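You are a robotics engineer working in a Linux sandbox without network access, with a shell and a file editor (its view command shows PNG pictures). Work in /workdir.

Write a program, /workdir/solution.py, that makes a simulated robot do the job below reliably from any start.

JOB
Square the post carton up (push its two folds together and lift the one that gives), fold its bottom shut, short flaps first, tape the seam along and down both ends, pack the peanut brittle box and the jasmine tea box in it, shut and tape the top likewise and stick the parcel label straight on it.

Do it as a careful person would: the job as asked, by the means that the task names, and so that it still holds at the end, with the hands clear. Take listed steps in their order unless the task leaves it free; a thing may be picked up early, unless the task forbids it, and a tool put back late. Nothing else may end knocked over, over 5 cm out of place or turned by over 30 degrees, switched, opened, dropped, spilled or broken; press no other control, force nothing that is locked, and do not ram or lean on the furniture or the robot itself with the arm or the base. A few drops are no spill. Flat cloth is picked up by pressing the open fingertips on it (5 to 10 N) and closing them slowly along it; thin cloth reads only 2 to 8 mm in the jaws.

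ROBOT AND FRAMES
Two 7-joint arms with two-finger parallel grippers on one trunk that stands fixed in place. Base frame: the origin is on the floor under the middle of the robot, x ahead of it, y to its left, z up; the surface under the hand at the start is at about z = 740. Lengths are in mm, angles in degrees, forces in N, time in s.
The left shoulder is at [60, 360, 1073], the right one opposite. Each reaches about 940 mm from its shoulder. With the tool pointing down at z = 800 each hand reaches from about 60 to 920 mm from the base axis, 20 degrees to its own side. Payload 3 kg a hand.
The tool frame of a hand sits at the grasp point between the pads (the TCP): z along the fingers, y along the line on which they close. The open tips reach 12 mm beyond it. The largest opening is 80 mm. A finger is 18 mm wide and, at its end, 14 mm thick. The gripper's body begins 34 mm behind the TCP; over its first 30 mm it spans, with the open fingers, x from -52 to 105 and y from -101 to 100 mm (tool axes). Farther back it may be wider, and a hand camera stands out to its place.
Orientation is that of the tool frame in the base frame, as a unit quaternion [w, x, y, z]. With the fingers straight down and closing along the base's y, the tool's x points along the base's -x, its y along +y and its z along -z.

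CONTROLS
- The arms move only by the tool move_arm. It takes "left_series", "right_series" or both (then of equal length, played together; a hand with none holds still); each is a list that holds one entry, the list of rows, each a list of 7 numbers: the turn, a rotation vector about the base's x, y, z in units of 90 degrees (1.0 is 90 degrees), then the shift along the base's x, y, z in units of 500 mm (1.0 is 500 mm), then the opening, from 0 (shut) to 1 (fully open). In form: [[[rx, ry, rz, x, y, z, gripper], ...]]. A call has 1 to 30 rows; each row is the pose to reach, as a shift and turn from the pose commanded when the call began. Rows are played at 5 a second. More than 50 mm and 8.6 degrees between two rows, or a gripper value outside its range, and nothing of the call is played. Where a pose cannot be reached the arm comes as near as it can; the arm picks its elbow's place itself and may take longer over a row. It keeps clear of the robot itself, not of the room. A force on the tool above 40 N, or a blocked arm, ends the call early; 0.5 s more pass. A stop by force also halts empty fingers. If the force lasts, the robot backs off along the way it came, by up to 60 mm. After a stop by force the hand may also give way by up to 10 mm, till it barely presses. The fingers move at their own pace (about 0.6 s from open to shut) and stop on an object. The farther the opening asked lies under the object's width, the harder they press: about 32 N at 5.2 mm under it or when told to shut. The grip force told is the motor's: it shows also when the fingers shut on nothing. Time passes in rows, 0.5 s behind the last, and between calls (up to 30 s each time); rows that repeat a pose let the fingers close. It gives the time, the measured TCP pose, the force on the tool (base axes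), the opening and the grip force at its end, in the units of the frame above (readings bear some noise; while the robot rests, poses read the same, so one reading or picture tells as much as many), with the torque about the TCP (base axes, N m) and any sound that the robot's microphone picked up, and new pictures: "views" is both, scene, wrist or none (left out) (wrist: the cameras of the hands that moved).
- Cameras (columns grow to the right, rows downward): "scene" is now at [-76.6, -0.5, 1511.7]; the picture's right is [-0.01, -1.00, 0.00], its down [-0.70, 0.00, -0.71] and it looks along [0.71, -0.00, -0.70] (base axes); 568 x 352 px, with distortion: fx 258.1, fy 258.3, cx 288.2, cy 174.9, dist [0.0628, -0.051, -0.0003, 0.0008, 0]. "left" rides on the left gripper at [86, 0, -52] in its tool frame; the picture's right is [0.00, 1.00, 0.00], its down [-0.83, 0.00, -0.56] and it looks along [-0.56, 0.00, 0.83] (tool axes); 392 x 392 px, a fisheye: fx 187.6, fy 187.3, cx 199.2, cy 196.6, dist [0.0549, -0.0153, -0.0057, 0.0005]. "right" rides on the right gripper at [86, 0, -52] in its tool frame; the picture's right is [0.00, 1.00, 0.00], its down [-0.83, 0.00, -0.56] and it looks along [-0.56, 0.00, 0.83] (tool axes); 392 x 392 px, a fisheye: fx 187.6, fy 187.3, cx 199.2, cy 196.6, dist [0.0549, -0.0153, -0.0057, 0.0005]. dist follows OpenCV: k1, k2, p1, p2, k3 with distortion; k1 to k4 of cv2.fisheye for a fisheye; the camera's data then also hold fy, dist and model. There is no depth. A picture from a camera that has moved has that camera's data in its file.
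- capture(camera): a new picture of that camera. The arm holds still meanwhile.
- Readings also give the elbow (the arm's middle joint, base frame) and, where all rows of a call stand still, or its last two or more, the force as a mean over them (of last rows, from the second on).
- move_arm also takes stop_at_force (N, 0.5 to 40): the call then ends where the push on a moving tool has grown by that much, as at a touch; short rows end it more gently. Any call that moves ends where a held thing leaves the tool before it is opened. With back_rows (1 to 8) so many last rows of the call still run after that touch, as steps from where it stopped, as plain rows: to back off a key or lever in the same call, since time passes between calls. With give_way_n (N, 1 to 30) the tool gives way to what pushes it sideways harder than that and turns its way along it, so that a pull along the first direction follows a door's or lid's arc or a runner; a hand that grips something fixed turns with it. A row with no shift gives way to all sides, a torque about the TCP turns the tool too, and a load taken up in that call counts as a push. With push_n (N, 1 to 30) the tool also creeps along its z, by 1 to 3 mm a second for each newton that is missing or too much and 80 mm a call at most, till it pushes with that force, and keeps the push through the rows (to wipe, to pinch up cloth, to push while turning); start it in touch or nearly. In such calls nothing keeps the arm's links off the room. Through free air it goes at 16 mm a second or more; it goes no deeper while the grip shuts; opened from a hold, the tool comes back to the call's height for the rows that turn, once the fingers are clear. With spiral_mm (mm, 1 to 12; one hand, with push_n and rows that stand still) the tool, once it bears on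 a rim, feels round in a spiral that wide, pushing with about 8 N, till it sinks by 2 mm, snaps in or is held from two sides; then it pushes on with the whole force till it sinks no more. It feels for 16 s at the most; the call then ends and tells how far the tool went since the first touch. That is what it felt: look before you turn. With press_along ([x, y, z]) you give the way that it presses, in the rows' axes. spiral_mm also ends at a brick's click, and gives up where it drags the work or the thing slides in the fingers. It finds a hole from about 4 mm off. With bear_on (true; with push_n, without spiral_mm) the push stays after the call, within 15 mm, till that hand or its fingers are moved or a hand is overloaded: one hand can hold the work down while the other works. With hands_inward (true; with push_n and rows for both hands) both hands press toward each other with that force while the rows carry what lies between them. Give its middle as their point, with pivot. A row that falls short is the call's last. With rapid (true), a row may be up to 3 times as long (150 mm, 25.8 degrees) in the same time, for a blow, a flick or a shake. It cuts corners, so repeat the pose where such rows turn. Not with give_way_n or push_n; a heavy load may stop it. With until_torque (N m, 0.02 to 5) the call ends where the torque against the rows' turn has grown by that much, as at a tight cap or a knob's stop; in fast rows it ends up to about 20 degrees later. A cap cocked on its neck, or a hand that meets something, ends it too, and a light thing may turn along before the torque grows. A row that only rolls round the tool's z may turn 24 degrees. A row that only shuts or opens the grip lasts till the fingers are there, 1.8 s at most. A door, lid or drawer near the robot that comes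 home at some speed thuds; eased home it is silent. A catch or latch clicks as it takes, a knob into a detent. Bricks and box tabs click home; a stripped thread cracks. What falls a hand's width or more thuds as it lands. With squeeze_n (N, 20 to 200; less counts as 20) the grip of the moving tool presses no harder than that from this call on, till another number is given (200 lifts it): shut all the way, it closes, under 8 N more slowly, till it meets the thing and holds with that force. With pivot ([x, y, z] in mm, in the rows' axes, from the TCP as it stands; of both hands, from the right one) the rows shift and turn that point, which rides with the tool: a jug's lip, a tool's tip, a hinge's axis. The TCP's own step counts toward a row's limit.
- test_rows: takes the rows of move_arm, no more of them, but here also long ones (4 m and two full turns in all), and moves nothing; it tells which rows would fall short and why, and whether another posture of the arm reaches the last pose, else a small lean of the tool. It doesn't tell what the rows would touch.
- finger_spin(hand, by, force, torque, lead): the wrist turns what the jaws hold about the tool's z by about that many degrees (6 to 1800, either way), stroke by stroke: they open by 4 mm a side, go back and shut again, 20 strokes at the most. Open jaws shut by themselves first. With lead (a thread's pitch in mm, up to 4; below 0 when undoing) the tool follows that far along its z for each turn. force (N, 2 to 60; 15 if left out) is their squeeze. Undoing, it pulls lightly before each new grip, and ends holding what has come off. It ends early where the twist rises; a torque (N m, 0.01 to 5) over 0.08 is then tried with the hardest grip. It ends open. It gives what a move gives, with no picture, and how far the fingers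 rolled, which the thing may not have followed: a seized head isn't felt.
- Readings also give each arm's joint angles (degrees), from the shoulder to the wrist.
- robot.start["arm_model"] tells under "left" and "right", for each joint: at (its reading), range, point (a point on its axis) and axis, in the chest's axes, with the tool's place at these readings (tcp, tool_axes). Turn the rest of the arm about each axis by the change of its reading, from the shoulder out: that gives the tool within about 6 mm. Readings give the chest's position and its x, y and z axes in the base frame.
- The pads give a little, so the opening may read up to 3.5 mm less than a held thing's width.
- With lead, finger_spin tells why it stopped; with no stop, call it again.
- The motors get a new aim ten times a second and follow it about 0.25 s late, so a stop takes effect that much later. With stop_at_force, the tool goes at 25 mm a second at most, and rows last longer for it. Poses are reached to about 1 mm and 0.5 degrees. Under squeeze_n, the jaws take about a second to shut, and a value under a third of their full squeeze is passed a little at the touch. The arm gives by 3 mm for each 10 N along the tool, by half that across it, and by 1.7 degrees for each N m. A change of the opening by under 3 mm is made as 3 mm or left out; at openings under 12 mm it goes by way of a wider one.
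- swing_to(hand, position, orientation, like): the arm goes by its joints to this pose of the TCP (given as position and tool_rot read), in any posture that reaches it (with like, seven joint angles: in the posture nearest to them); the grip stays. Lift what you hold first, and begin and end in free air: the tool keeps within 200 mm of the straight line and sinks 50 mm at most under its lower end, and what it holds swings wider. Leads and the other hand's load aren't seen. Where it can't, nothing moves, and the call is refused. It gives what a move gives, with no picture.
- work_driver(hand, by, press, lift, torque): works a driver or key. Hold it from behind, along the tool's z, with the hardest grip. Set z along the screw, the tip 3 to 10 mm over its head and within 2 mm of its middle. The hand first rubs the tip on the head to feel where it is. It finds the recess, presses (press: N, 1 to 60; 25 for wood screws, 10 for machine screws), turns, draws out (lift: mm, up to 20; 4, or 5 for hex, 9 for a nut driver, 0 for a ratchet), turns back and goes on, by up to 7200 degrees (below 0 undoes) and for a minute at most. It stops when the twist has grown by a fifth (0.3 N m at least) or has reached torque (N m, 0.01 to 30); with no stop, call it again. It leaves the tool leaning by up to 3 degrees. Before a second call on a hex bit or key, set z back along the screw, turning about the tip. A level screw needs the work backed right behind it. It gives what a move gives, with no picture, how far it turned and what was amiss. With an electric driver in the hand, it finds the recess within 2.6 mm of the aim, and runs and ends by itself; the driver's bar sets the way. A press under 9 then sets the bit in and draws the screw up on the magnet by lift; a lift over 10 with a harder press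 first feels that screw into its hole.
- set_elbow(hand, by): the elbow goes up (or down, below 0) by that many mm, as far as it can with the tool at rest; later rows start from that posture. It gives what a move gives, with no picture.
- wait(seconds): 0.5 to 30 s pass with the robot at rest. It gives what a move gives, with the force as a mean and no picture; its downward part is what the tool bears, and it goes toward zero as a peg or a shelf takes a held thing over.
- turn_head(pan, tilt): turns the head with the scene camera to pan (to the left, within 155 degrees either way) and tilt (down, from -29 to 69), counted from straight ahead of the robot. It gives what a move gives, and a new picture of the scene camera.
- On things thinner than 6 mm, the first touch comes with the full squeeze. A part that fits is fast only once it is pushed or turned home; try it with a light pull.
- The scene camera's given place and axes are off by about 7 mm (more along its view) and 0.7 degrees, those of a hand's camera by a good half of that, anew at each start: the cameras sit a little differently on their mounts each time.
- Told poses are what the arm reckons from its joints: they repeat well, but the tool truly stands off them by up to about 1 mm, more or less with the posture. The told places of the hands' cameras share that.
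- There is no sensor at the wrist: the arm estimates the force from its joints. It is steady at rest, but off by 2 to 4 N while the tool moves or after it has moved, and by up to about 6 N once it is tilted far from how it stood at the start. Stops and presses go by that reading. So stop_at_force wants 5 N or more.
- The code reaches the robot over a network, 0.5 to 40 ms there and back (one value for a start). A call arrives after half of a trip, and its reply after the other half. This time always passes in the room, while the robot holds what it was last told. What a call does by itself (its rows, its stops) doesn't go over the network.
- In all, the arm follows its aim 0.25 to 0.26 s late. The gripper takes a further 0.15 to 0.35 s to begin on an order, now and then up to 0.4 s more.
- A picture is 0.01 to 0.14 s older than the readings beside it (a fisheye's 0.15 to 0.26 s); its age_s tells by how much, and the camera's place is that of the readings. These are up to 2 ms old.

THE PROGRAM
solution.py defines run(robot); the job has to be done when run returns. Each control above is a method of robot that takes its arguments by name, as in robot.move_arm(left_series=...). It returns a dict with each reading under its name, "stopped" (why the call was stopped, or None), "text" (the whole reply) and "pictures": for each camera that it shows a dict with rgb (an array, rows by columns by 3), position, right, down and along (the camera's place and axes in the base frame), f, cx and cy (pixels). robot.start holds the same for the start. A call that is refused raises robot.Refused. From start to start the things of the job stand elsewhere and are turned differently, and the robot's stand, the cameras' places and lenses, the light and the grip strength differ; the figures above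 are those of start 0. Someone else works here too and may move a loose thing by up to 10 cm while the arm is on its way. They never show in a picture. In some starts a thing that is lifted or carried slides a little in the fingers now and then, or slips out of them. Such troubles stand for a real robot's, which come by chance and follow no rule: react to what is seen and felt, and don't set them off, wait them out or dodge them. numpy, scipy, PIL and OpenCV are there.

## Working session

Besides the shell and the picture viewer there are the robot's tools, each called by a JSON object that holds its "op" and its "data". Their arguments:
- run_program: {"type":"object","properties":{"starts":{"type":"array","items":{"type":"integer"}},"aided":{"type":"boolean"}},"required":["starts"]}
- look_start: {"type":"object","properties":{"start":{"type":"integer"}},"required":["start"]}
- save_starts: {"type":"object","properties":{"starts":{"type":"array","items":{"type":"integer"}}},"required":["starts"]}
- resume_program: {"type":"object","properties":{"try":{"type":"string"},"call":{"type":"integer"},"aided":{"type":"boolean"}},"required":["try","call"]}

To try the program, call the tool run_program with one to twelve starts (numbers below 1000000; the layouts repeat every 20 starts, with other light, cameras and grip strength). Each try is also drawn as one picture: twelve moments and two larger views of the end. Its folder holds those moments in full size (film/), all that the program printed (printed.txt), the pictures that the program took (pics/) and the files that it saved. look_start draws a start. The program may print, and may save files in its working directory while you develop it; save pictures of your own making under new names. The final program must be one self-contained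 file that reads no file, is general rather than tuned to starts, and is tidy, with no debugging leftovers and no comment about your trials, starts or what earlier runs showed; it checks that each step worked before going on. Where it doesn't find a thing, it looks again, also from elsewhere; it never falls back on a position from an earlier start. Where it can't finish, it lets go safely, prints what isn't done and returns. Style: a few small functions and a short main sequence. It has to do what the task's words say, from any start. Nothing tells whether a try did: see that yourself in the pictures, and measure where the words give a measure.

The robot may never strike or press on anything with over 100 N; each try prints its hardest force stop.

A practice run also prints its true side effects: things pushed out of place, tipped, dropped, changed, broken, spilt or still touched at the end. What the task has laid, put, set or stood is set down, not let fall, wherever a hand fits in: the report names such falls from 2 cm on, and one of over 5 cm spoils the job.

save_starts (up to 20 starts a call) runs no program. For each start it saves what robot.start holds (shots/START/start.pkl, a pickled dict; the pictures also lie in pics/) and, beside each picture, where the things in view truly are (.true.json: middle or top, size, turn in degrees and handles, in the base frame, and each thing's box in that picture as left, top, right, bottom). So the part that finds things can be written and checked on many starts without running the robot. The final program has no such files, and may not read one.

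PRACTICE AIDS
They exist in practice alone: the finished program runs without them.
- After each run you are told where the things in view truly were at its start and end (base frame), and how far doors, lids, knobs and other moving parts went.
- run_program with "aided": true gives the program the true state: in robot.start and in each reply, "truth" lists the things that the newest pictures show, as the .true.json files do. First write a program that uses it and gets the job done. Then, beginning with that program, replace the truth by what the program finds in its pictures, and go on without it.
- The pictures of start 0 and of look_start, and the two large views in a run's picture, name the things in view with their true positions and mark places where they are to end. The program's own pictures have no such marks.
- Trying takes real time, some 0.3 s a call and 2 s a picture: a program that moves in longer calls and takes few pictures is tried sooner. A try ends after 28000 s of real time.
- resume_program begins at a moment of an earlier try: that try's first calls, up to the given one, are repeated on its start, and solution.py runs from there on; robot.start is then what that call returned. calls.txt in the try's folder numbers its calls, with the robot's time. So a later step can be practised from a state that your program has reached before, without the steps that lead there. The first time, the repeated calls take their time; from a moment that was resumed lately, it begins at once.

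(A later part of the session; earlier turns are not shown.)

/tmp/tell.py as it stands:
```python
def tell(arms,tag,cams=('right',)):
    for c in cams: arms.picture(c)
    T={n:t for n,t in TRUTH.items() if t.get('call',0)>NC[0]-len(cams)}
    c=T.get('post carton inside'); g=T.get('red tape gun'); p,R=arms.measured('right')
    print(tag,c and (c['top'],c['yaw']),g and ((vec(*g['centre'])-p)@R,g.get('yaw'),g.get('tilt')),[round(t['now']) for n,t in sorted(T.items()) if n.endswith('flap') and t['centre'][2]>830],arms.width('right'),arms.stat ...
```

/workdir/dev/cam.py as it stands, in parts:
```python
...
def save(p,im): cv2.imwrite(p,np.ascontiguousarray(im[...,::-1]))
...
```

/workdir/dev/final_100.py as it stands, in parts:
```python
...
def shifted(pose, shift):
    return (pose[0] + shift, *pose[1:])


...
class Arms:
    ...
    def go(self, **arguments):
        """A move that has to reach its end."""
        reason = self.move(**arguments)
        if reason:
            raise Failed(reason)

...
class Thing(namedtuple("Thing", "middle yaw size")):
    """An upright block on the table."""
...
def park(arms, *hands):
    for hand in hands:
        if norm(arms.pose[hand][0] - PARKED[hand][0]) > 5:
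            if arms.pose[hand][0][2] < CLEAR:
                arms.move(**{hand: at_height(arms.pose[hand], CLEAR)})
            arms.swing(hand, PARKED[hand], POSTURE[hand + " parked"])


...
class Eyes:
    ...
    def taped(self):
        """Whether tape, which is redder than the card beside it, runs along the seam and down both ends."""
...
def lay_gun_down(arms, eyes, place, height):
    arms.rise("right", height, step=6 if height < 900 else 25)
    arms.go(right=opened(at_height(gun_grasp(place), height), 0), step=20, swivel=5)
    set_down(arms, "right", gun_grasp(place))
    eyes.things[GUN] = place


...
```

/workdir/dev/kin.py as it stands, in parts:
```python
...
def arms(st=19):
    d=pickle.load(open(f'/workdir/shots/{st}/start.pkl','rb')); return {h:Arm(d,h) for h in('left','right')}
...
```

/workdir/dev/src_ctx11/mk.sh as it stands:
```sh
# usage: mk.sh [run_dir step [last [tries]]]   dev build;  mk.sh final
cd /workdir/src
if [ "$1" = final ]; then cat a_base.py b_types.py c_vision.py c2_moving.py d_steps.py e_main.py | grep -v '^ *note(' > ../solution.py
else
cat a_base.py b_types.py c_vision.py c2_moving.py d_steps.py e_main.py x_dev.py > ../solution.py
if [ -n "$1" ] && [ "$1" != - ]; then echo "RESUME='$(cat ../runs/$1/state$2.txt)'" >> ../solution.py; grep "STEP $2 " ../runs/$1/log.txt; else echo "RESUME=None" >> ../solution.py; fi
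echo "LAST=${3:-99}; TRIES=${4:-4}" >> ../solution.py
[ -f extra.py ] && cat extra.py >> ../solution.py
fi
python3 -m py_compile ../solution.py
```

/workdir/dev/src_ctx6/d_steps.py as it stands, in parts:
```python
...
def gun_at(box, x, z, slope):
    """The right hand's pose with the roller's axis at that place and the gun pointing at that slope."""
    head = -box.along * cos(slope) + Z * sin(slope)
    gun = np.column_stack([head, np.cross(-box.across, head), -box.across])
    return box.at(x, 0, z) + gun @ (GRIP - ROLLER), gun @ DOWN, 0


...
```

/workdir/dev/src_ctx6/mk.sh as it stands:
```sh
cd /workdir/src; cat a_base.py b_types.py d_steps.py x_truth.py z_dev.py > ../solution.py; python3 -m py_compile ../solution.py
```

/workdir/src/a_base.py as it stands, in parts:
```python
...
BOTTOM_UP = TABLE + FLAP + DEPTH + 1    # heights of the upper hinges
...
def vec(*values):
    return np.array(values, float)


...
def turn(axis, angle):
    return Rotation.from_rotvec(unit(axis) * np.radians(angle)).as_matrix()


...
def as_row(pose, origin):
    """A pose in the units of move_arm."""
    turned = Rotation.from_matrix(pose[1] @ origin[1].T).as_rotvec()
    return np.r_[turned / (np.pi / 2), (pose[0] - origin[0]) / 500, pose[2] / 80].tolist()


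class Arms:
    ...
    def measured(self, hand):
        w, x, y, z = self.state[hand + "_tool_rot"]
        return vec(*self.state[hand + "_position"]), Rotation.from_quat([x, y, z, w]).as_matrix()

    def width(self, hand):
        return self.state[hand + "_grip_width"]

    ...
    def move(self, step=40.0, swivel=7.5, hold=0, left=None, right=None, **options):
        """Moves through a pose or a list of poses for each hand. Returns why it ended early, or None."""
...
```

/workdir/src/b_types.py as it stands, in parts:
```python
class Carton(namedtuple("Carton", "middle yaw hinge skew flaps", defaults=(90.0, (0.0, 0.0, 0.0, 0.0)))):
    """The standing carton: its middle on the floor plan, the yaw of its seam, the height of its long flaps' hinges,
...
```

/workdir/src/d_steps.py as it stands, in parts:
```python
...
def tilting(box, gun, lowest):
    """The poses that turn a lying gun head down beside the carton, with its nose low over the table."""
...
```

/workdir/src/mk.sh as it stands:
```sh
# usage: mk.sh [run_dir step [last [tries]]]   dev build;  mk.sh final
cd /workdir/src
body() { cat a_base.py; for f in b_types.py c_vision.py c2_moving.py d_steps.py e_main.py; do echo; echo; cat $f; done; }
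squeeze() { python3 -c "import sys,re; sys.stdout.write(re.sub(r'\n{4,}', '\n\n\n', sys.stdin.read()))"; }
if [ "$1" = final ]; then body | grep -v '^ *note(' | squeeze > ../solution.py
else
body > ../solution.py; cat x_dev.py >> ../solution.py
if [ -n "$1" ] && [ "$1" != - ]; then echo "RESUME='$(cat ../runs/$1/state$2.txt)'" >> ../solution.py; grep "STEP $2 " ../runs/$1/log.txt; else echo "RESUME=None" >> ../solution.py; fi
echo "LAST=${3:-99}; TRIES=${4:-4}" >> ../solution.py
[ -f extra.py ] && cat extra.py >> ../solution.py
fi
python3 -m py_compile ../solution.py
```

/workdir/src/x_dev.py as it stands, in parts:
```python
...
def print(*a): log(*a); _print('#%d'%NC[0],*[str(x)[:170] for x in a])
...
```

```bash
cd /workdir; awk '$1>=258 && $1<=284' runs/121_start160/joints.txt | sed 's/L \[[^]]*\]//; s/move_arm//' | cut -c1-220; echo; for s in 151 153 156 159 162; do echo "== $s"; n=$(grep " sag " runs/121_start$s/log.txt | tail -1 | sed 's/#\([0-9]*\).*/\1/'); awk -v n=$n '$1>=n && $1<=n+18' runs/121_start$s/joints.txt | sed 's/L \[[^]]*\]//; s/move_arm//' | sed 's/R \[[^]]*\]/R/' | cut -c1-160 | sed -n '1,2p;9,15p'; done
```

```text
259   [522, -242, 932] F[0, 1, 20] w40.3 R [-36, 41, 12, 97, 60, 104, 30] [627, -408, 961] F[-4, 0, -3] w22.0  
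261   [522, -242, 932] F[0, 1, 20] w40.3 R [-22, 42, 20, 86, 72, 91, 44] [731, -229, 1040] F[-3, 0, -4] w22.0  
263   [522, -243, 937] F[-1, 0, 22] w40.3 R [-27, 24, 21, 104, 75, 93, 30] [662, -236, 1103] F[3, 1, -4] w22.3  
264   [522, -242, 932] F[0, 1, 20] w40.3 R [-29, 17, 21, 115, 76, 96, 19] [608, -238, 1098] F[-5, 0, 4] w22.3  
265   [450, -107, 1011] F[-1, 0, 0] w40.3 R [-29, 17, 21, 115, 76, 96, 19] [609, -238, 1098] F[-5, 0, 5] w22.3  
266   [450, -106, 1012] F[-1, 1, 0] w79.9 R [-29, 17, 21, 115, 76, 96, 19] [609, -238, 1098] F[-5, 0, 5] w22.3  
267 swing_to  [588, -88, 1004] F[-1, 0, 0] w79.9 R [-29, 17, 21, 115, 76, 96, 19] [609, -238, 1098] F[-5, 0, 6] w22.3  
268   [596, -178, 943] F[-2, 0, 1] w79.9 R [-29, 17, 21, 115, 76, 96, 19] [609, -238, 1098] F[-5, 0, 6] w22.3  
269   [596, -178, 933] F[-2, -1, 10] w79.9 R [-29, 17, 21, 115, 76, 96, 19] [609, -238, 1098] F[-4, 0, 5] w22.3  
270   [597, -178, 933] F[-2, 0, 21] w79.9 R [-29, 17, 21, 115, 76, 96, 19] [609, -238, 1098] F[-4, 0, 4] w22.3  
271   [597, -178, 933] F[-2, 0, 21] w79.9 R [-33, -1, 18, 142, 74, 102, -6] [466, -251, 1077] F[-3, 0, 4] w22.3  
272   [597, -178, 933] F[-2, -1, 21] w79.9 R [-35, -13, 13, 156, 69, 107, -17] [373, -259, 1066] F[-4, 0, 1] w22.3  
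273   [597, -178, 933] F[-2, 0, 22] w79.9 R [-36, -12, 10, 165, 63, 105, -48] [311, -264, 1013] F[-9, 0, 3] w22.0  
274   [597, -178, 933] F[-2, -1, 21] w79.9 R [-35, 1, 9, 164, 60, 97, -77] [296, -265, 949] F[-14, -1, 2] w22.7  
275   [597, -178, 933] F[-2, -1, 21] w79.9 R [-35, 1, 9, 164, 60, 97, -77] [296, -265, 949] F[-14, -1, 2] w22.7  
276   [597, -178, 932] F[-3, -1, 21] w79.9 R [-34, 6, 10, 162, 61, 94, -71] [311, -264, 933] F[-17, -3, 10] w27.4  
277   [605, -171, 932] F[0, 0, 6] w79.9 R [-33, 0, 10, 160, 64, 99, -50] [334, -262, 972] F[-3, 1, -4] w22.3 stopped in row 10 (right hand): the force on the tool passed 
278   [606, -171, 931] F[-2, 0, 22] w79.9 R [-33, 0, 10, 160, 64, 99, -49] [334, -262, 972] F[-4, 1, -4] w22.0  
279   [606, -172, 931] F[-2, 0, 23] w79.9 R [-30, -2, 11, 153, 69, 101, -9] [393, -257, 1020] F[-6, 1, -7] w22.0  
280   [606, -172, 931] F[-2, 0, 23] w79.9 R [-31, -6, 10, 158, 66, 103, -11] [360, -260, 1019] F[-3, 0, -4] w22.0  
281   [606, -172, 931] F[-2, 0, 22] w79.9 R [-18, 43, -1, 85, 13, 70, -16] [682, -538, 845] F[0, 0, -4] w22.0  
282   [606, -172, 931] F[-2, 0, 22] w79.9 R [-12, 41, -4, 102, 4, 36, -24] [685, -546, 784] F[0, 0, -5] w22.0  
284   [606, -172, 931] F[-2, 0, 22] w79.9 R [-12, 41, -4, 102, 4, 36, -24] [685, -546, 784] F[0, 0, -4] w22.0  

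== 151
438   [537, -244, 858] F[0, 2, 21] w40.3 R [676, -229, 1026] F[4, -2, -2] w23.1  
439   [537, -244, 858] F[0, 2, 21] w40.3 R [622, -234, 1022] F[2, -3, 2] w23.1  
446   [610, -174, 859] F[0, 5, 22] w80.1 R [480, -248, 1000] F[3, -2, 0] w23.1  
447   [610, -174, 859] F[0, 5, 22] w80.1 R [388, -257, 990] F[3, -3, 0] w22.7  
448   [610, -174, 859] F[0, 4, 23] w80.1 R [327, -263, 938] F[2, -3, -3] w22.0  
449   [610, -174, 859] F[0, 5, 21] w80.1 R [311, -264, 872] F[-6, -4, -3] w22.0  
450   [610, -174, 859] F[0, 5, 21] w80.1 R [311, -264, 872] F[-6, -4, -3] w22.0  
451   [610, -174, 859] F[0, 5, 21] w80.1 R [325, -263, 854] F[-5, -4, -2] w22.0  
452   [611, -174, 859] F[0, 4, 21] w80.1 R [407, -255, 945] F[2, -3, -4] w22.2  
== 153
451   [527, -248, 858] F[2, 0, 20] w40.0 R [662, -230, 1029] F[2, 2, 1] w21.8  
452   [526, -248, 858] F[1, 0, 22] w40.0 R [612, -235, 1023] F[1, 1, 2] w21.8  
459   [599, -177, 859] F[2, 1, 22] w80.0 R [469, -252, 1002] F[3, 1, 5] w22.0  
460   [599, -177, 859] F[1, 1, 21] w80.0 R [378, -262, 992] F[1, 1, 1] w22.1  
461   [599, -177, 859] F[1, 2, 22] w80.0 R [317, -269, 939] F[0, 0, -4] w21.8  
462   [600, -177, 859] F[1, 1, 21] w80.0 R [301, -270, 873] F[-8, 0, -4] w21.8  
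463   [600, -177, 859] F[1, 1, 20] w80.0 R [314, -268, 855] F[-10, -1, -1] w21.8  
464   [599, -177, 859] F[0, 1, 23] w80.0 R [396, -260, 946] F[-1, 0, -4] w22.0  
465   [599, -177, 859] F[0, 1, 22] w80.0 R [364, -263, 944] F[1, 0, -3] w22.0  
== 156
463   [542, -249, 858] F[1, -1, 21] w40.0 R [678, -232, 1029] F[3, 1, -2] w23.2  
464   [542, -249, 858] F[1, -1, 21] w40.0 R [627, -237, 1022] F[1, 2, 2] w23.2  
471   [614, -177, 858] F[0, 0, 22] w80.0 R [484, -252, 1000] F[2, 3, 1] w22.9  
472   [614, -177, 858] F[0, -1, 23] w80.0 R [392, -262, 990] F[0, 1, 2] w22.6  
473   [614, -177, 858] F[0, -1, 22] w80.0 R [331, -268, 938] F[1, 3, -3] w22.0  
474   [614, -177, 858] F[0, -1, 22] w80.0 R [315, -269, 873] F[-8, 0, -4] w22.0  
475   [614, -177, 858] F[0, -3, 22] w80.0 R [330, -267, 855] F[-6, 2, -2] w22.0  
476   [614, -177, 858] F[1, -1, 22] w80.0 R [411, -259, 944] F[0, 3, -3] w22.0  
477   [614, -177, 858] F[1, -1, 22] w80.0 R [379, -263, 943] F[1, 2, -4] w22.0  
== 159
484   [520, -248, 858] F[-1, -1, 20] w40.2 R [656, -232, 1029] F[-3, 3, 1] w22.2  
485   [520, -248, 858] F[-1, -1, 22] w40.2 R [606, -237, 1023] F[-3, 3, 5] w21.8  
492   [593, -177, 859] F[0, -1, 21] w80.0 R [464, -252, 1001] F[-2, 2, 5] w22.2  
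493   [593, -177, 859] F[0, -1, 21] w80.0 R [372, -263, 991] F[-3, 2, 0] w22.2  
494   [594, -177, 859] F[0, -1, 22] w80.0 R [311, -269, 938] F[-3, 3, -3] w21.8  
495   [593, -177, 859] F[0, 0, 21] w80.0 R [295, -270, 872] F[-11, 1, -4] w21.8  
496   [593, -177, 859] F[0, 0, 21] w80.0 R [295, -270, 872] F[-11, 1, -3] w21.8  
497   [593, -177, 859] F[0, 0, 21] w80.0 R [309, -268, 855] F[-11, 2, -2] w21.8  
498   [594, -176, 859] F[-1, 0, 21] w80.0 R [392, -260, 945] F[-4, 2, -4] w22.2  
== 162
581   [520, -247, 858] F[-1, 2, 21] w40.0 R [659, -230, 1027] F[2, 1, -1] w22.7  
582   [520, -247, 858] F[-1, 2, 21] w40.0 R [605, -236, 1024] F[0, 1, 5] w21.8  
589   [592, -176, 859] F[1, -1, 21] w79.9 R [463, -252, 1002] F[0, 2, 7] w22.0  
590   [592, -176, 859] F[1, 0, 21] w79.9 R [372, -263, 991] F[-1, 1, 0] w22.1  
591   [592, -176, 859] F[1, 0, 21] w79.9 R [311, -269, 938] F[0, 1, -2] w21.8  
592   [592, -176, 859] F[1, 0, 22] w79.9 R [294, -271, 873] F[-10, -1, -5] w21.8  
593   [592, -176, 859] F[1, 0, 21] w79.9 R [294, -271, 873] F[-10, -1, -5] w21.8  
594   [592, -176, 859] F[0, 0, 21] w79.9 R [309, -269, 856] F[-8, 2, -3] w21.8  
595   [593, -176, 858] F[0, 0, 21] w79.9 R [391, -260, 945] F[0, 1, -3] w22.0  
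```

```bash
cd /workdir; for d in runs/1[01]*_start* runs/099*; do [ -f $d/joints.txt ] || continue; g=$(grep -h " gun (" $d/log.txt | head -1 | awk '{print $NF}'); [ -n "$g" ] && echo "$g $d $(grep -c 'tape has not' $d/log.txt)"; done | sort -n | tail -30; cat /tmp/tell.py
```

```text
19.8 runs/103_start145 0
19.9 runs/114_start145 0
20.0 runs/101_start112 0
20.8 runs/103_start29 3
21.1 runs/113_start29 0
26.8 runs/103_start144 0
27.2 runs/103_start143 0
27.9 runs/103_start146 0
28.3 runs/103_start142 0
28.8 runs/103_start150 0
30.4 runs/103_start140 0
31.1 runs/102_start129 1
31.5 runs/103_start129 0
32.8 runs/103_start148 0
33.3 runs/102_start113 0
38.9 runs/103_start141 0
39.1 runs/103_start147 0
def tell(arms,tag,cams=('right',)):
    for c in cams: arms.picture(c)
    T={n:t for n,t in TRUTH.items() if t.get('call',0)>NC[0]-len(cams)}
    c=T.get('post carton inside'); g=T.get('red tape gun'); p,R=arms.measured('right')
    print(tag,c and (c['top'],c['yaw']),g and ((vec(*g['centre'])-p)@R,g.get('yaw'),g.get('tilt')),[round(t['now']) for n,t in sorted(T.items()) if n.endswith('flap') and t['centre'][2]>830],arms.width('right'),arms.state['right_wrist_force'],arms.state['left_wrist_force'])
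```

```bash
cd /workdir; sed -n 37,82p runs/121_start160/log.txt | cut -c1-200; for s in 151 153 156 159 162; do echo "== $s"; n=$(grep " sag " runs/121_start$s/log.txt | head -1 | sed 's/#\([0-9]*\).*/\1/'); awk -v n=$n '$1>=n && $1<=n+18' runs/121_start$s/joints.txt | sed 's/L \[[^]]*\]//; s/move_arm//' | sed 's/R \[[^]]*\]/R/' | cut -c1-160 | sed -n '9,15p'; done
```

```text
#183 STEP 5 shut and tape the bottom
#187   see gun fish [ 716.7 -525.9    5.3] 0.92 [ 716. -524.    5.]
#192   see card fish [ 591.8 -240.5    7.6   84.6    0.7   -0.3   -1.6    0.1] 0.99 [[584.0, -241.0, 7.0], 0, 0, 0, 0]
#199   see card fish [ 585.6 -239.2    6.2   87.3    0.1   -1.4   59.9   -0.4] 0.99 [[583.0, -238.0, 6.0], 0, -2, 48, 0]
#206   see card fish [ 589.1 -240.5    6.2   87.8    1.    -2.3   52.7   56.8] 0.98 [[587.0, -241.0, 6.0], 0, -2, 48, 48]
#213   see card fish [ 588.8 -241.     5.9   87.6    0.2   -1.6   70.6   54.5] 1.00 [[587.0, -240.0, 6.0], 0, -1, 65, 48]
#220   see card fish [ 587.9 -241.2    6.    87.5    0.7   -2.    70.9   69.4] 0.99 [[586.0, -241.0, 6.0], 0, -1, 65, 65]
#222   see card fish [ 588.3 -241.2    5.9   87.6    0.5   -1.8   70.7   69.2] 1.00 [[586.0, -241.0, 6.0], 0, -1, 65, 65]
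#235   see card fish [ 592.4 -238.1    4.6   88.    39.4   -0.5   92.4   96.8] 0.96 [[590.0, -236.0, 4.0], 43, -1, 84, 89]
#242   see card fish [ 590.5 -236.8    4.1   89.4   36.1   42.9   94.9   96.2] 0.94 [[590.0, -236.0, 4.0], 37, 44, 87, 86]
#250   see card fish [ 591.2 -241.1    4.8   89.4   90.    90.    90.    89.9] 1.00 [[591.0, -239.0, 4.0], 90, 90, 90, 90]
#254   see gun fish [ 716.7 -526.1    5.4] 0.90 
#260 gun (array([-32.6,  17.4,   1. ]), 90) 22.0 42.0
#262 sag 42.30769230769231 0.0
#283 gun (array([-32.6,  17.4,   2.7]), 4) 22.0 42.0
#294   see card fish [ 629.7 -237.6   13.4   89.8   89.9   90.    90.    89.8] 0.82 [[630.0, -237.0, 13.0], 90, 90, 90, 90]
#297 taped -1 [2.89, 2.82, 2.77, 2.63, 2.49, 2.26, 2.1, 1.07, 1.0, 1.01]
#297 Backing off: the tape has not taken
#303   see gun fish [ 717.9 -528.9    5.1] 0.90 [ 717. -527.    5.]
#308   see card fish [ 629.2 -238.4   13.5   90.2   89.9   90.    89.9   89.7] 0.84 [[630.0, -237.0, 13.0], 90, 90, 90, 90]
#316   see card fish [ 629.  -238.6   13.4   90.1   90.    90.    90.    89.9] 0.86 [[629.0, -237.0, 13.0], 90, 90, 90, 90]
#320   see gun fish [ 717.4 -528.8    5.2] 0.91 [ 717. -527.    5.]
#326 gun (array([-32.2,  16.8,   0.1]), 90) 22.0 42.0
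#328 sag 41.509433962264154 0.3858755139676322
#347 gun (array([-45.1,  17.5,   2.4]), 6) 22.0 42.5
#358   see card fish [ 622.1 -244.4   13.8   90.5   89.9   89.9   89.9   89.8] 0.81 [[622.0, -243.0, 13.0], 90, 90, 90, 90]
#361 taped -1 [2.83, 2.81, 2.71, 2.59, 2.42, 2.2, 2.01, 1.02, 1.0, 1.01]
#361 Backing off: the tape has not taken
#367   see gun fish [ 729.5 -526.4    5.5] 0.87 [ 728. -524.    5.]
#372   see card fish [ 622.2 -244.5   13.6   90.7   89.9   89.9   89.9   89.6] 0.83 [[622.0, -243.0, 13.0], 90, 90, 90, 90]
#380   see card fish [ 621.9 -244.3   13.6   90.5   90.    90.    90.    89.9] 0.84 [[622.0, -243.0, 13.0], 90, 90, 90, 90]
#384   see gun fish [ 729.  -526.3    5.5] 0.92 [ 728. -524.    5.]
#390 gun (array([-33.3,  17.4,  -1.6]), 90) 22.0 42.0
#392 sag 40.74074074074074 0.12508138411843003
#411 gun (array([-47.7,  17.8,   1.3]), 5) 22.0 42.2
#422   see card fish [ 611.5 -255.    13.6   90.7   90.    90.    89.9   89.9] 0.82 [[612.0, -255.0, 13.0], 90, 90, 90, 90]
#425 taped -1 [2.84, 2.81, 2.73, 2.59, 2.43, 2.19, 2.0, 1.01, 1.0, 0.98]
#425 Backing off: the tape has not taken
#431   see gun fish [ 731.4 -525.     5.5] 0.90 [ 731. -523.    5.]
#436   see card fish [ 612.  -255.7   13.6   90.8   89.9   90.    89.9   89.8] 0.82 [[612.0, -255.0, 13.0], 90, 90, 90, 90]
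#444   see card fish [ 612.1 -256.2   13.6   90.6   90.    90.    90.    89.9] 0.82 [[612.0, -255.0, 13.0], 90, 90, 90, 90]
#448   see gun fish [ 731.3 -525.5    5.4] 0.93 [ 731. -523.    5.]
#454 gun (array([-32.2,  16.9,  -0.3]), 90) 22.0 42.2
#456 sag 41.31455399061033 0.12862125623643306
#475 Backing off: stopped in row 11 (right hand): the force on the tool passed its limit at 43 N (the readings are from after the stop); the commanded pose is now the measured one
#487 NOT DONE shut and tape the bottom
== 151
190   [616, -173, 933] F[1, 4, 21] w80.1 R [483, -243, 1074] F[4, -2, 3] w22.7  
191   [616, -173, 933] F[1, 4, 22] w80.1 R [391, -249, 1065] F[3, -4, 0] w22.7  
192   [616, -173, 933] F[0, 4, 22] w80.1 R [330, -253, 1012] F[2, -2, -2] w22.0  
193   [616, -172, 933] F[0, 3, 20] w80.1 R [314, -255, 947] F[-4, -4, -4] w22.0  
194   [616, -172, 933] F[1, 4, 21] w80.1 R [329, -253, 929] F[-5, -3, -4] w22.0  
195   [616, -172, 933] F[0, 4, 22] w80.1 R [411, -248, 1019] F[0, -3, -4] w22.0  
196   [616, -172, 933] F[0, 5, 21] w80.1 R [378, -251, 1018] F[2, -2, -4] w22.0  
== 153
202   [590, -173, 933] F[2, 3, 20] w80.0 R [456, -241, 1076] F[2, 0, 4] w21.8  
203   [590, -173, 933] F[1, 2, 22] w80.0 R [364, -246, 1065] F[1, 1, 1] w21.8  
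204   [590, -173, 933] F[2, 2, 21] w80.0 R [303, -248, 1012] F[0, 2, -2] w21.8  
205   [590, -173, 933] F[0, 1, 21] w80.0 R [287, -249, 947] F[-7, -1, -3] w21.8  
206   [590, -173, 933] F[0, 1, 21] w80.0 R [287, -249, 947] F[-7, -1, -3] w21.8  
207   [591, -173, 933] F[0, 1, 21] w80.0 R [301, -248, 930] F[-9, -1, -2] w21.8  
208   [591, -173, 933] F[0, 3, 21] w80.0 R [383, -244, 1019] F[-2, 0, -4] w22.0  
== 156
216   [605, -176, 932] F[1, 0, 20] w80.0 R [475, -252, 1077] F[0, 2, 5] w22.0  
217   [605, -176, 932] F[0, 0, 21] w80.0 R [384, -263, 1066] F[1, 1, 1] w22.0  
218   [605, -176, 932] F[0, -1, 22] w80.0 R [323, -269, 1014] F[0, 1, -4] w22.0  
219   [605, -176, 932] F[0, 0, 21] w80.0 R [307, -271, 948] F[-8, 0, -5] w22.0  
220   [605, -176, 932] F[0, 0, 21] w80.0 R [322, -269, 930] F[-6, 1, -5] w22.0  
221   [605, -176, 932] F[0, -1, 22] w80.0 R [404, -261, 1020] F[0, 1, -4] w22.0  
222   [605, -176, 932] F[0, 0, 22] w80.0 R [371, -265, 1019] F[0, 2, -4] w22.0  
== 159
214   [589, -175, 933] F[-1, -2, 22] w80.0 R [458, -250, 1075] F[-1, 3, 4] w22.2  
215   [589, -175, 933] F[0, -2, 20] w80.0 R [366, -258, 1065] F[-3, 3, -1] w22.2  
216   [589, -175, 933] F[0, 0, 21] w80.0 R [306, -264, 1012] F[-3, 3, -4] w21.8  
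217   [589, -175, 933] F[0, -1, 22] w80.0 R [290, -265, 947] F[-12, 1, -5] w21.8  
218   [589, -175, 933] F[0, -1, 22] w80.0 R [290, -265, 947] F[-12, 1, -4] w21.8  
219   [589, -175, 933] F[-1, -1, 21] w80.0 R [304, -264, 929] F[-10, 2, -2] w21.8  
220   [590, -175, 933] F[0, 0, 22] w80.0 R [386, -256, 1019] F[-4, 3, -4] w22.2  
== 162
187 swing_to  [524, -240, 932] F[-1, 3, 21] w40.2 R [379, -560, 1119] F[1, 0, 0] w49.8  
188   [494, -241, 948] F[-1, 2, 2] w40.5 R [380, -560, 1119] F[0, -1, 0] w49.8  
189   [493, -240, 1079] F[-1, 2, -1] w40.2 R [380, -560, 1119] F[-1, -1, 0] w49.8  
190 swing_to  [380, 330, 1120] F[0, 1, 0] w40.2 R [381, -560, 1119] F[0, 0, 0] w49.8  
191   [380, 329, 1120] F[0, 0, 0] w40.2 R [571, -657, 1010] F[0, -1, 1] w49.8  
193   [379, 330, 1120] F[0, 1, -1] w40.2 R [681, -638, 1009] F[0, 0, 1] w49.8  
195   [379, 329, 1120] F[1, 1, 0] w40.2 R [681, -638, 1009] F[0, 0, 1] w49.8  
```

```bash
cd /workdir; cat > dev/nearx.sh <<'EOS'
# nearx.sh 'python lines for the near wall'
cat /tmp/tell.py > /workdir/src/extra.py
cat >> /workdir/src/extra.py <<EOF
def job(arms,eyes):
    def shot(t):
        s=arms.state; print(t,arms.width('right'),(vec(*s['right_wrist_force'])@turn(Z,eyes.box.yaw)),s['right_moment'][1],(s['stopped'] or '')[:70])
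    def exp():
        arms.pose={'left':(*arms.measured('left'),80),'right':(*arms.measured('right'),0)}
        box=eyes.box=Carton(vec(${BOX:-591.2,-241.1},0),${YAW:-4.8},${HINGE:-BOTTOM_UP},90,(90,)*4); gun_at=partial(gun_pose,box,${SAG:-0})
        def roll(path, step, hold=1, **o):
            arms.move(right=[gun_at(*point) for point in path], step=step, swivel=o.pop('swivel',2), hold=hold, **o); shot(np.round(path[-1]))
        def see(): tell(arms,'t',('scene','right'))
        $1
    for k in range(5): yield 'a',None
    yield 'exp',exp
EOF
cd /workdir/src; sh mk.sh ${RUN:-121_start160} 5 99 1; rm extra.py
EOS
sh dev/nearx.sh 'see(); [roll([(-113 - 14 * sin(a), 12 * cos(a) + 1, -140 - a / 3)],3) for a in np.linspace(15, 90, 6)]; see(); roll([(-128,-9,-178)],3); see(); roll([(-119,-9,-178)],3); see(); [roll([p],3) for p in np.linspace((-119,-9,-178),(-114,-56,-168),7)[1:]]; see()'; sed -n 268,276p runs/121_start160/calls.txt | cut -c1-200
```

```text
#183 STEP 5 shut and tape the bottom
268 532.4 s move_arm
269 534.7 s move_arm
270 537.0 s move_arm
271 543.5 s move_arm
272 548.0 s move_arm
273 554.6 s move_arm
274 561.1 s move_arm
275 561.9 s move_arm
276 564.2 s move_arm
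```

{"op": "resume_program", "data": {"try": "121_start160", "call": 272, "aided": true}}

```text
start 160: the program ran to its end; ended at 573 s after 24 calls; force stops 0; side effects: pc carton back bottom is still touched; pc gun is still touched; picture: runs/122_start160/film.png
truly, at the start (base frame, mm): peanut brittle box middle [680.0, 133.0, 758.0], turned 58.0 degrees; post carton inside top [662.0, -85.0, 818.0], turned -101.0 degrees; jasmine tea box middle [794.0, 287.0, 760.0], turned 18.0 degrees; parcel label middle [789.0, 157.0, 815.0], turned -81.0 degrees; post carton back bottom flap middle [591.0, -224.0, 751.0], turned to 0.0 degrees (shut 90.0, open 0.0); post carton back wall middle [678.0, -240.0, 751.0], turned to 178.0 degrees (shut 90.0, open 0.0); post carton front bottom flap middle [618.0, -76.0, 742.0], turned to 0.0 degrees (shut 90.0, open 0.0); post carton left bottom flap middle [629.0, -43.0, 748.0], turned to 0.0 degrees (shut 90.0, open 0.0); post carton left wall middle [712.0, -58.0, 748.0], turned to 2.0 degrees (shut 90.0, open 0.0); post carton back top flap middle [766.0, -256.0, 751.0], turned to 0.0 degrees (shut 90.0, open 0.0); label feeder middle [815.0, 161.0, 777.0], turned -81.0 degrees; post carton left top flap middle [796.0, -74.0, 748.0], turned to 0.0 degrees (shut 90.0, open 0.0)
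truly, at the end (base frame, mm): peanut brittle box middle [620.0, 145.0, 758.0], turned 59.0 degrees; post carton inside top [605.0, -220.0, 910.0], turned 8.0 degrees; jasmine tea box middle [785.0, 340.0, 760.0], turned 17.0 degrees; parcel label middle [789.0, 157.0, 815.0], turned -81.0 degrees; post carton back bottom flap middle [600.0, -182.0, 915.0], turned to 90.3 degrees (shut 90.0, open 0.0); red tape gun middle [344.0, -261.0, 954.0], turned 8.0 degrees; post carton back wall middle [595.0, -144.0, 865.0], turned to 90.2 degrees (shut 90.0, open 0.0); post carton front bottom flap middle [610.0, -258.0, 916.0], turned to 90.3 degrees (shut 90.0, open 0.0); post carton left bottom flap middle [532.0, -230.0, 912.0], turned to 90.0 degrees (shut 90.0, open 0.0); post carton left wall middle [494.0, -235.0, 865.0], turned to 89.9 degrees (shut 90.0, open 0.0); post carton back top flap middle [596.0, -153.0, 777.0], turned to 12.7 degrees (shut 90.0, open 0.0); post carton left top flap middle [494.0, -236.0, 780.0], turned to -0.0 degrees (shut 90.0, open 0.0); leaflet middle [951.0, -163.0, 873.0], turned -102.0 degrees; label feeder middle [815.0, 161.0, 777.0], turned -81.0 degrees
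truly, parts that move: post carton back bottom flap turns from 90 (shut) to 0 (open) degrees: 0 at the start, -2.1 to 90.3 on the way, 90.3 at the end; post carton back wall turns from 90 (shut) to 0 (open) degrees: 178 at the start, 46.2 to 178 on the way, 90.2 at the end; post carton front bottom flap turns from 90 (shut) to 0 (open) degrees: 0 at the start, -1.5 to 90.3 on the way, 90.3 at the end; post carton left bottom flap turns from 90 (shut) to 0 (open) degrees: 0 at the start, 0 to 121.4 on the way, 90 at the end; post carton left wall turns from 90 (shut) to 0 (open) degrees: 2 at the start, 2 to 133.8 on the way, 89.9 at the end; post carton back top flap turns from 90 (shut) to 0 (open) degrees: 0 at the start, -1 to 12.7 on the way, 12.7 at the end; post carton left top flap turns from 90 (shut) to 0 (open) degrees: 0 at the start, 0 to 0 on the way, -0 at the end
#185 t ([581.0, -239.0, 911.0], 4.0) (array([-34.1,  17.6,   0. ]), 4.0, 90) [90, 90, 90] 22.3 [-4.5, 0.4, 1.5] [-2.3, -1.0, 21.6]
#186 [-117.   13. -145.] 22.3 [-4.4 -0.5 -0.8] -0.52 
#187 [-120.   11. -150.] 22.3 [-3.1  2.2  1.8] -0.61 
#188 [-123.    9. -155.] 22.3 [-4.9  0.1  3. ] -0.63 
#189 [-125.    7. -160.] 22.3 [-8.4  0.6  4.9] -0.92 
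#190 [-127.    4. -165.] 22.3 [-11.    0.6   5.8] -1.2 
#191 [-127.    1. -170.] 22.3 [-14.7   0.8   4.8] -0.93 
#193 t ([582.0, -238.0, 911.0], 4.0) (array([-34.5,  18. ,  -0. ]), 5.0, 90) [90, 90, 90] 22.3 [-14.7, -0.4, 4.8] [-3.1, -0.4, 21.1]
#194 [-128   -9 -178] 23.0 [-10.1  -0.1   4. ] -1.41 
#196 t ([583.0, -238.0, 911.0], 4.0) (array([-32.4,  19.5,   0.4]), 5.0, 90) [90, 90, 90] 23.0 [-10.1, -0.9, 4.0] [-2.9, -0.6, 21.2]
#197 [-119   -9 -178] 23.0 [-16.2  -0.8   3.8] -1.32 
#199 t ([589.0, -237.0, 911.0], 5.0) (array([-32.1,  20.5,  -0.1]), 4.0, 90) [90, 90, 90] 23.0 [-16.1, -2.2, 3.8] [-2.9, -0.6, 20.8]
#200 [-118.  -17. -176.] 23.8 [-15.4   0.8   5.4] -1.42 
#201 [-117.  -25. -175.] 24.5 [-15.   -0.3   6. ] -1.49 
#202 [-116.  -32. -173.] 25.6 [-17.9  -2.    7.7] -1.86 
#203 [-116.  -40. -171.] 26.3 [-16.1  -1.6   8.4] -2.12 
#204 [-115.  -48. -170.] 27.0 [-18.   -1.4  11. ] -2.48 
#205 [-114.  -56. -168.] 27.7 [-17.3  -0.9  10.9] -2.49 
#207 t ([605.0, -220.0, 910.0], 8.0) (array([-28.9,  26. ,   0.8]), 8.0, 91) [90, 90, 90] 27.7 [-17.2, -2.3, 10.9] [-2.0, 0.1, 21.3]
#207 DONE 572.6
```

```bash
cd /workdir/runs/122_start160; ls pics | tail -12; python3 - <<'E'
from PIL import Image
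import glob
fs=sorted(glob.glob('pics/*scene.png'))[-5:]; gs=sorted(glob.glob('pics/*right.png'))[-5:]
im=Image.new('RGB',(392*5,392*2))
for i,(f,g) in enumerate(zip(fs,gs)):
    im.paste(Image.open(f).crop((270,120,420,270)).resize((392,392),Image.LANCZOS),(392*i,0)); im.paste(Image.open(g),(392*i,392))
im.save('/tmp/m.png')
E
```

```text
331_scene.json
331_scene.png
332_right.json
332_right.png
334_scene.json
334_scene.png
335_right.json
335_right.png
342_scene.json
342_scene.png
343_right.json
343_right.png
```

View /tmp/m.png

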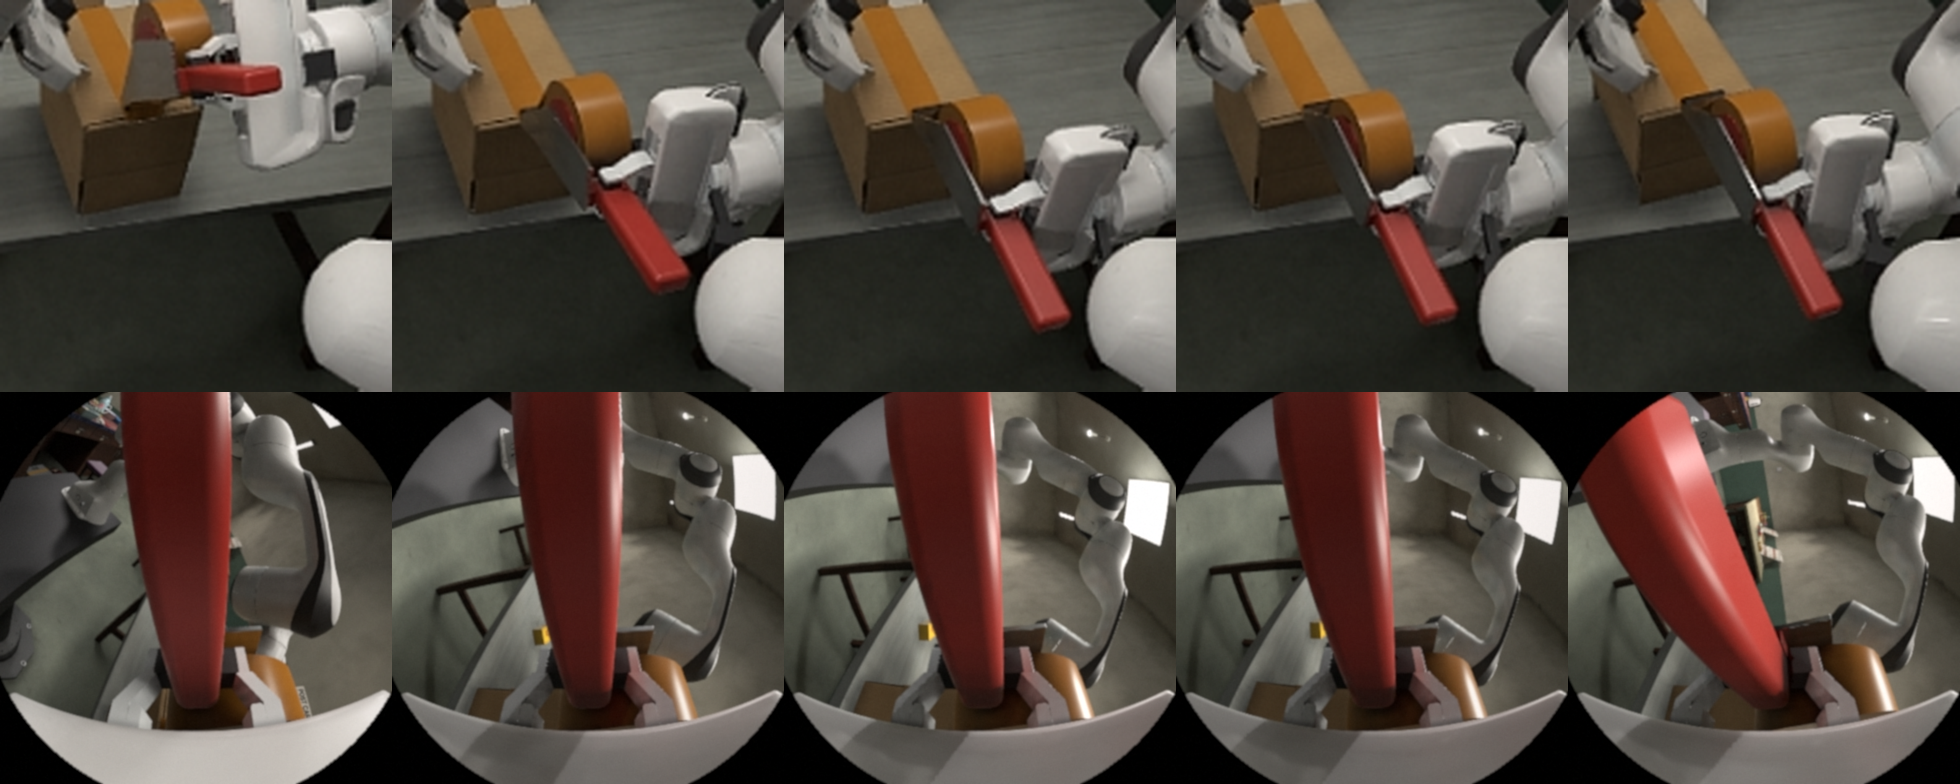

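View /workdir/runs/122_start160/film.png

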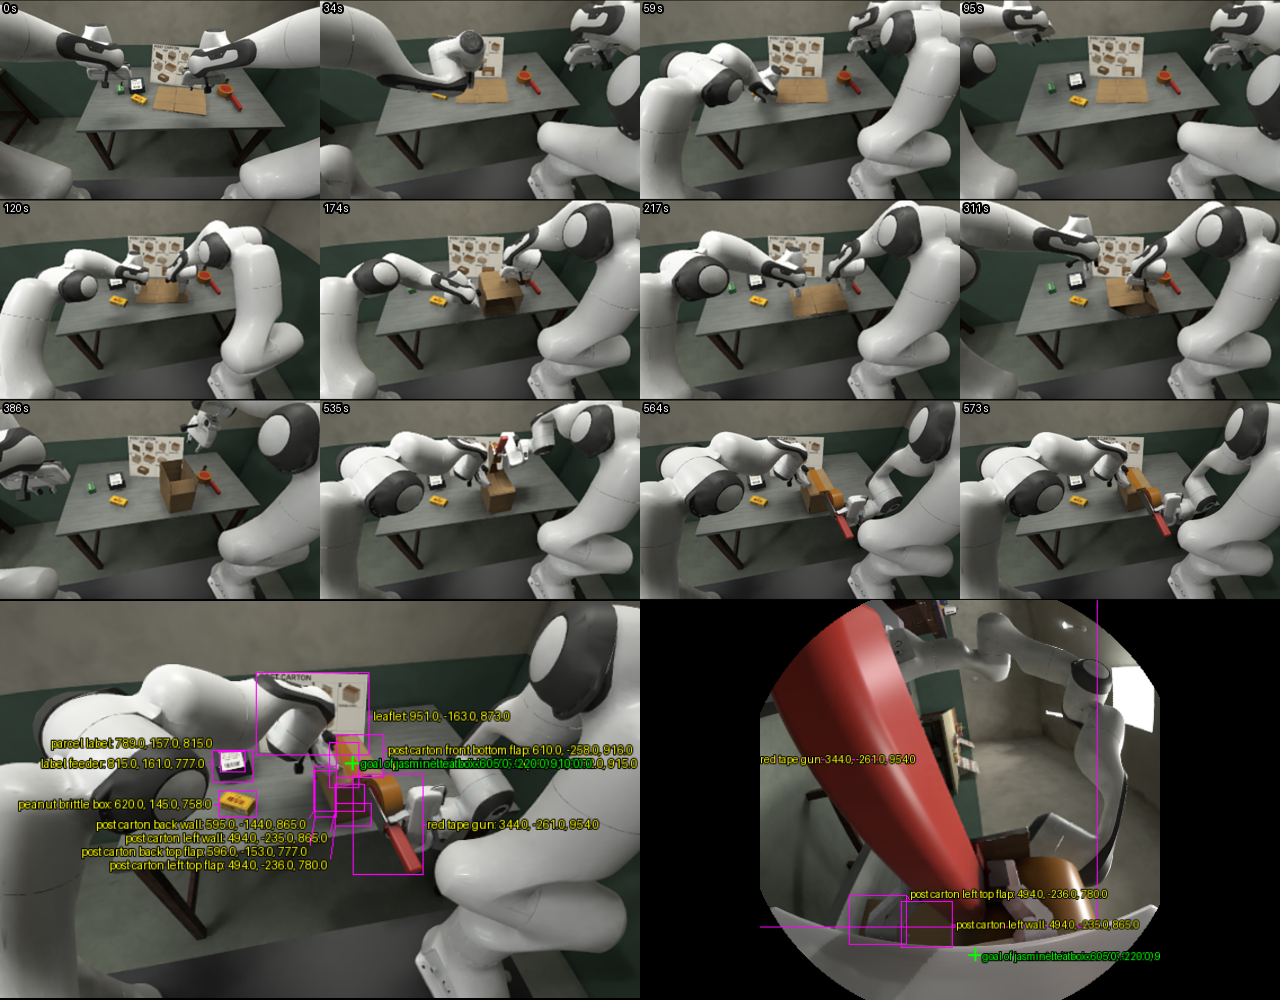

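```bash
cd /workdir; grep -n "def tape" -A22 dev/final_100.py; cat > /tmp/fin.txt <<'E'
place=Thing(vec(716,-526,0),5,0); arms.go(right=[shifted(gun_at(-150, -45, -115), -box.across * 140), *tilting(box, place, 15)[::-1]], step=30, swivel=6); lay_gun_down(arms, eyes, place); arms.go(left=shifted(arms.pose["left"], Z * 60 + box.across * 40), step=20); park(arms, "left"); print(eyes.taped())
E
sh dev/nearx.sh "roll([(-124,12,-148),(-137,4,-165),(-141,-9,-178)],4); s=arms.touch('right',gun_at(-105,-9,-178),6); shot(s); see(); d=arms.pose['right'][0]; x=-105-s; roll([(x,-9,-178)],3); [roll([p],3) for p in np.linspace((x,-9,-178),(x+5,-56,-168),4)[1:]]; see(); roll([(x+1,-57,-138),(x-1,-57,-127)],40); roll([(x-34,-58,-127)],4); see(); $(cat /tmp/fin.txt)"
```

```text
765:    def taped(self):
766-        """Whether tape, which is redder than the card beside it, runs along the seam and down both ends."""
767-        def redness(spots, *offsets):
768-            ys = [offset + y for offset in offsets for y in range(-10, 11, 2)]
769-            points = [[box.at(end * x, y, z) for x, z in spots] for y in ys]
770-            r, g, b = colours_at(picture, np.array(points)).mean(axis=(0, 1))
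771-            return r * r / (g * b)
772-
773-        box = self.standing(self.box.folded(left=90, right=90))
774-        for end in -1, 1:
775-            picture = self.view("right", (box.at(end * 130, 0, 200), tool(-Z, -end * box.across), 80))
776-            for spots in [(x, 2) for x in range(70, 103, 2)], [(END + 2, -z) for z in range(16, 39, 2)]:
777-                if redness(spots, 0) < 1.12 * redness(spots, -48, 48):
778-                    return False
779-        return True
780-
781-    def handle_distance(self):
782-        """How far the gun's handle is from the right camera, going by how wide it looks."""
783-        picture = self.picture("right")
784-        window = grid(np.arange(-8, 9, 2), np.arange(-30, 30, 0.1), 40) @ self.arms.measured("right")[1].T
785-        r, g, _ = colours_at(picture, picture["position"] + window).T
786-        return 40 * HANDLE / max(1, np.median(np.sum(r > 1.8 * g, axis=1)) / 10)
787-
--
1168:def tape(arms, eyes, box):
1169-    """Up the far wall, along the seam, down the near wall, and cut. The gun gives sideways, so the roller's path
1170-    lies inside the carton's outline, except round the near corner, where it would jam. The gun points straight at the
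1171-    near wall, or the push would twist it in the jaws."""
1172-    def roll(path, step, hold=1):
1173-        arms.go_through(HOLDING, right=[gun_at(*point) for point in path], step=step, swivel=2, hold=hold)
1174-
1175-    gun_at = partial(gun_pose, box, bring_gun(arms, eyes, box))
1176-    if arms.pose["left"][0][2] > box.hinge + 60:
1177-        raise Failed("the left hand had to leave the seam for a look")
1178-    arms.go(right=[gun_at(138, 60, -100), gun_at(138, -52, -100)], step=20)
1179-    roll([(115, -52, -100)], step=3, hold=3)
1180-    roll([(115, -4, -100), (114, 5, -101), (109, 10, -104), (100, 10.5, -109), (70, 9, -118)], step=4)
1181-    hold_side(arms, box)
1182-    roll([(0, 6, -130), (-95, 5, -137), (-108, 8, -139)], step=5)
1183-    roll([(-113 - 14 * sin(a), 12 * cos(a) + 1, -140 - a / 3) for a in np.linspace(15, 90, 6)]
1184-         + [(-128, -9, -178), (-119, -9, -178)], step=3, hold=2)
1185-    roll([(-114, -56, -168)], step=3)
1186-    roll([(-118, -57, -138), (-120, -57, -127)], step=40)
1187-    roll([(-153, -58, -127)], step=4, hold=0)
1188-    arms.go(right=[shifted(gun_at(-150, -30, -115), -box.across * 140)], step=20, swivel=5)
1189-    lay_gun_down(arms, eyes, gun_place(eyes, True), 980)
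1190-    arms.go(left=shifted(arms.pose["left"], Z * 60 + box.across * 40), step=20)
#183 STEP 5 shut and tape the bottom
```

{"op": "resume_program", "data": {"try": "121_start160", "call": 272, "aided": true}}

```text
start 160: the program ran to its end; ended at 607 s after 34 calls; force stops 0; side effects: none; picture: runs/123_start160/film.png
truly, at the start (base frame, mm): peanut brittle box middle [680.0, 133.0, 758.0], turned 58.0 degrees; post carton inside top [662.0, -85.0, 818.0], turned -101.0 degrees; jasmine tea box middle [794.0, 287.0, 760.0], turned 18.0 degrees; parcel label middle [789.0, 157.0, 815.0], turned -81.0 degrees; post carton back bottom flap middle [591.0, -224.0, 751.0], turned to 0.0 degrees (shut 90.0, open 0.0); post carton back wall middle [678.0, -240.0, 751.0], turned to 178.0 degrees (shut 90.0, open 0.0); post carton front bottom flap middle [618.0, -76.0, 742.0], turned to 0.0 degrees (shut 90.0, open 0.0); post carton left bottom flap middle [629.0, -43.0, 748.0], turned to 0.0 degrees (shut 90.0, open 0.0); post carton left wall middle [712.0, -58.0, 748.0], turned to 2.0 degrees (shut 90.0, open 0.0); post carton back top flap middle [766.0, -256.0, 751.0], turned to 0.0 degrees (shut 90.0, open 0.0); label feeder middle [815.0, 161.0, 777.0], turned -81.0 degrees; post carton left top flap middle [796.0, -74.0, 748.0], turned to 0.0 degrees (shut 90.0, open 0.0)
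truly, at the end (base frame, mm): peanut brittle box middle [620.0, 145.0, 758.0], turned 59.0 degrees; post carton inside top [586.0, -239.0, 911.0], turned 5.0 degrees; jasmine tea box middle [785.0, 340.0, 760.0], turned 17.0 degrees; parcel label middle [789.0, 157.0, 815.0], turned -81.0 degrees; post carton right bottom flap middle [659.0, -232.0, 913.0], turned to 90.0 degrees (shut 90.0, open 0.0); post carton front bottom flap middle [589.0, -278.0, 917.0], turned to 90.2 degrees (shut 90.0, open 0.0); post carton back bottom flap middle [583.0, -201.0, 917.0], turned to 90.3 degrees (shut 90.0, open 0.0); post carton right wall middle [697.0, -229.0, 866.0], turned to 89.8 degrees (shut 90.0, open 0.0); post carton left bottom flap middle [513.0, -246.0, 913.0], turned to 90.0 degrees (shut 90.0, open 0.0); post carton back wall middle [579.0, -162.0, 866.0], turned to 90.2 degrees (shut 90.0, open 0.0); post carton right top flap middle [697.0, -229.0, 782.0], turned to 0.0 degrees (shut 90.0, open 0.0); post carton left wall middle [474.0, -249.0, 866.0], turned to 89.8 degrees (shut 90.0, open 0.0); post carton back top flap middle [579.0, -163.0, 778.0], turned to 1.3 degrees (shut 90.0, open 0.0); leaflet middle [951.0, -163.0, 873.0], turned -102.0 degrees; post carton left top flap middle [474.0, -249.0, 782.0], turned to -0.0 degrees (shut 90.0, open 0.0)
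truly, parts that move: post carton back bottom flap turns from 90 (shut) to 0 (open) degrees: 0 at the start, 0 to 90.3 on the way, 90.3 at the end; post carton back wall turns from 90 (shut) to 0 (open) degrees: 178 at the start, 90.2 to 178 on the way, 90.2 at the end; post carton front bottom flap turns from 90 (shut) to 0 (open) degrees: 0 at the start, 0 to 90.3 on the way, 90.2 at the end; post carton left bottom flap turns from 90 (shut) to 0 (open) degrees: 0 at the start, 0 to 90 on the way, 90 at the end; post carton left wall turns from 90 (shut) to 0 (open) degrees: 2 at the start, 2 to 89.8 on the way, 89.8 at the end; post carton back top flap turns from 90 (shut) to 0 (open) degrees: 0 at the start, 0 to 1.3 on the way, 1.3 at the end; post carton left top flap turns from 90 (shut) to 0 (open) degrees: 0 at the start, 0 to 0 on the way, -0 at the end; post carton right top flap turns from 90 (shut) to 0 (open) degrees: 0 at the start, 0 to 0 on the way, 0 at the end
#185 [-141   -9 -178] 22.0 [-3.7 -0.9 -5.6] 0.26 
#186 30.32777696927473 22.0 [-5.  -0.3 -5.2] 0.13 stopped in row 4 (right hand): the force on the tool changed by as muc
#188 t ([583.0, -239.0, 911.0], 4.0) (array([-34.4,  17.9,   0.4]), 4.0, 90) [90, 90, 90] 22.0 [-5.0, -0.7, -5.2] [-1.6, -1.4, 21.9]
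#189 [-135.   -9. -178.] 22.0 [-5.1 -0.6 -5.2] 0.21 
#190 [-134.  -25. -175.] 22.0 [-8.9  0.3 -5.6] 0.53 
#191 [-132.  -40. -171.] 22.0 [-11.5   0.6  -4.9] 0.62 
#192 [-130.  -56. -168.] 22.0 [-10.9  -0.3  -4.2] 0.41 
#194 t ([585.0, -239.0, 911.0], 5.0) (array([-33.8,  17.9,   0.6]), 5.0, 90) [90, 90, 90] 22.0 [-10.8, -1.2, -4.2] [-1.6, -1.4, 21.3]
#195 [-136.  -57. -127.] 22.0 [-4.9  0.7 -5.7] 0.14 
#196 [-169.  -58. -127.] 22.0 [-4.8  1.  -5.6] 0.35 
#198 t ([586.0, -239.0, 911.0], 5.0) (array([-34.5,  17.6,   0.8]), 4.0, 90) [90, 90] 22.0 [-4.9, 0.6, -5.6] [-1.1, -1.4, 21.7]
#217 True
#217 DONE 607.0
```

```bash
cd /workdir; grep taped runs/123_start160/log.txt
```

```text
#214 taped -1 [2.79, 2.72, 2.64, 2.54, 2.37, 2.15, 1.93, 2.0, 1.9, 1.85]
#217 taped 1 [3.08, 3.0, 2.89, 2.81, 2.67, 2.48, 2.16, 1.76, 1.56, 1.7]
```

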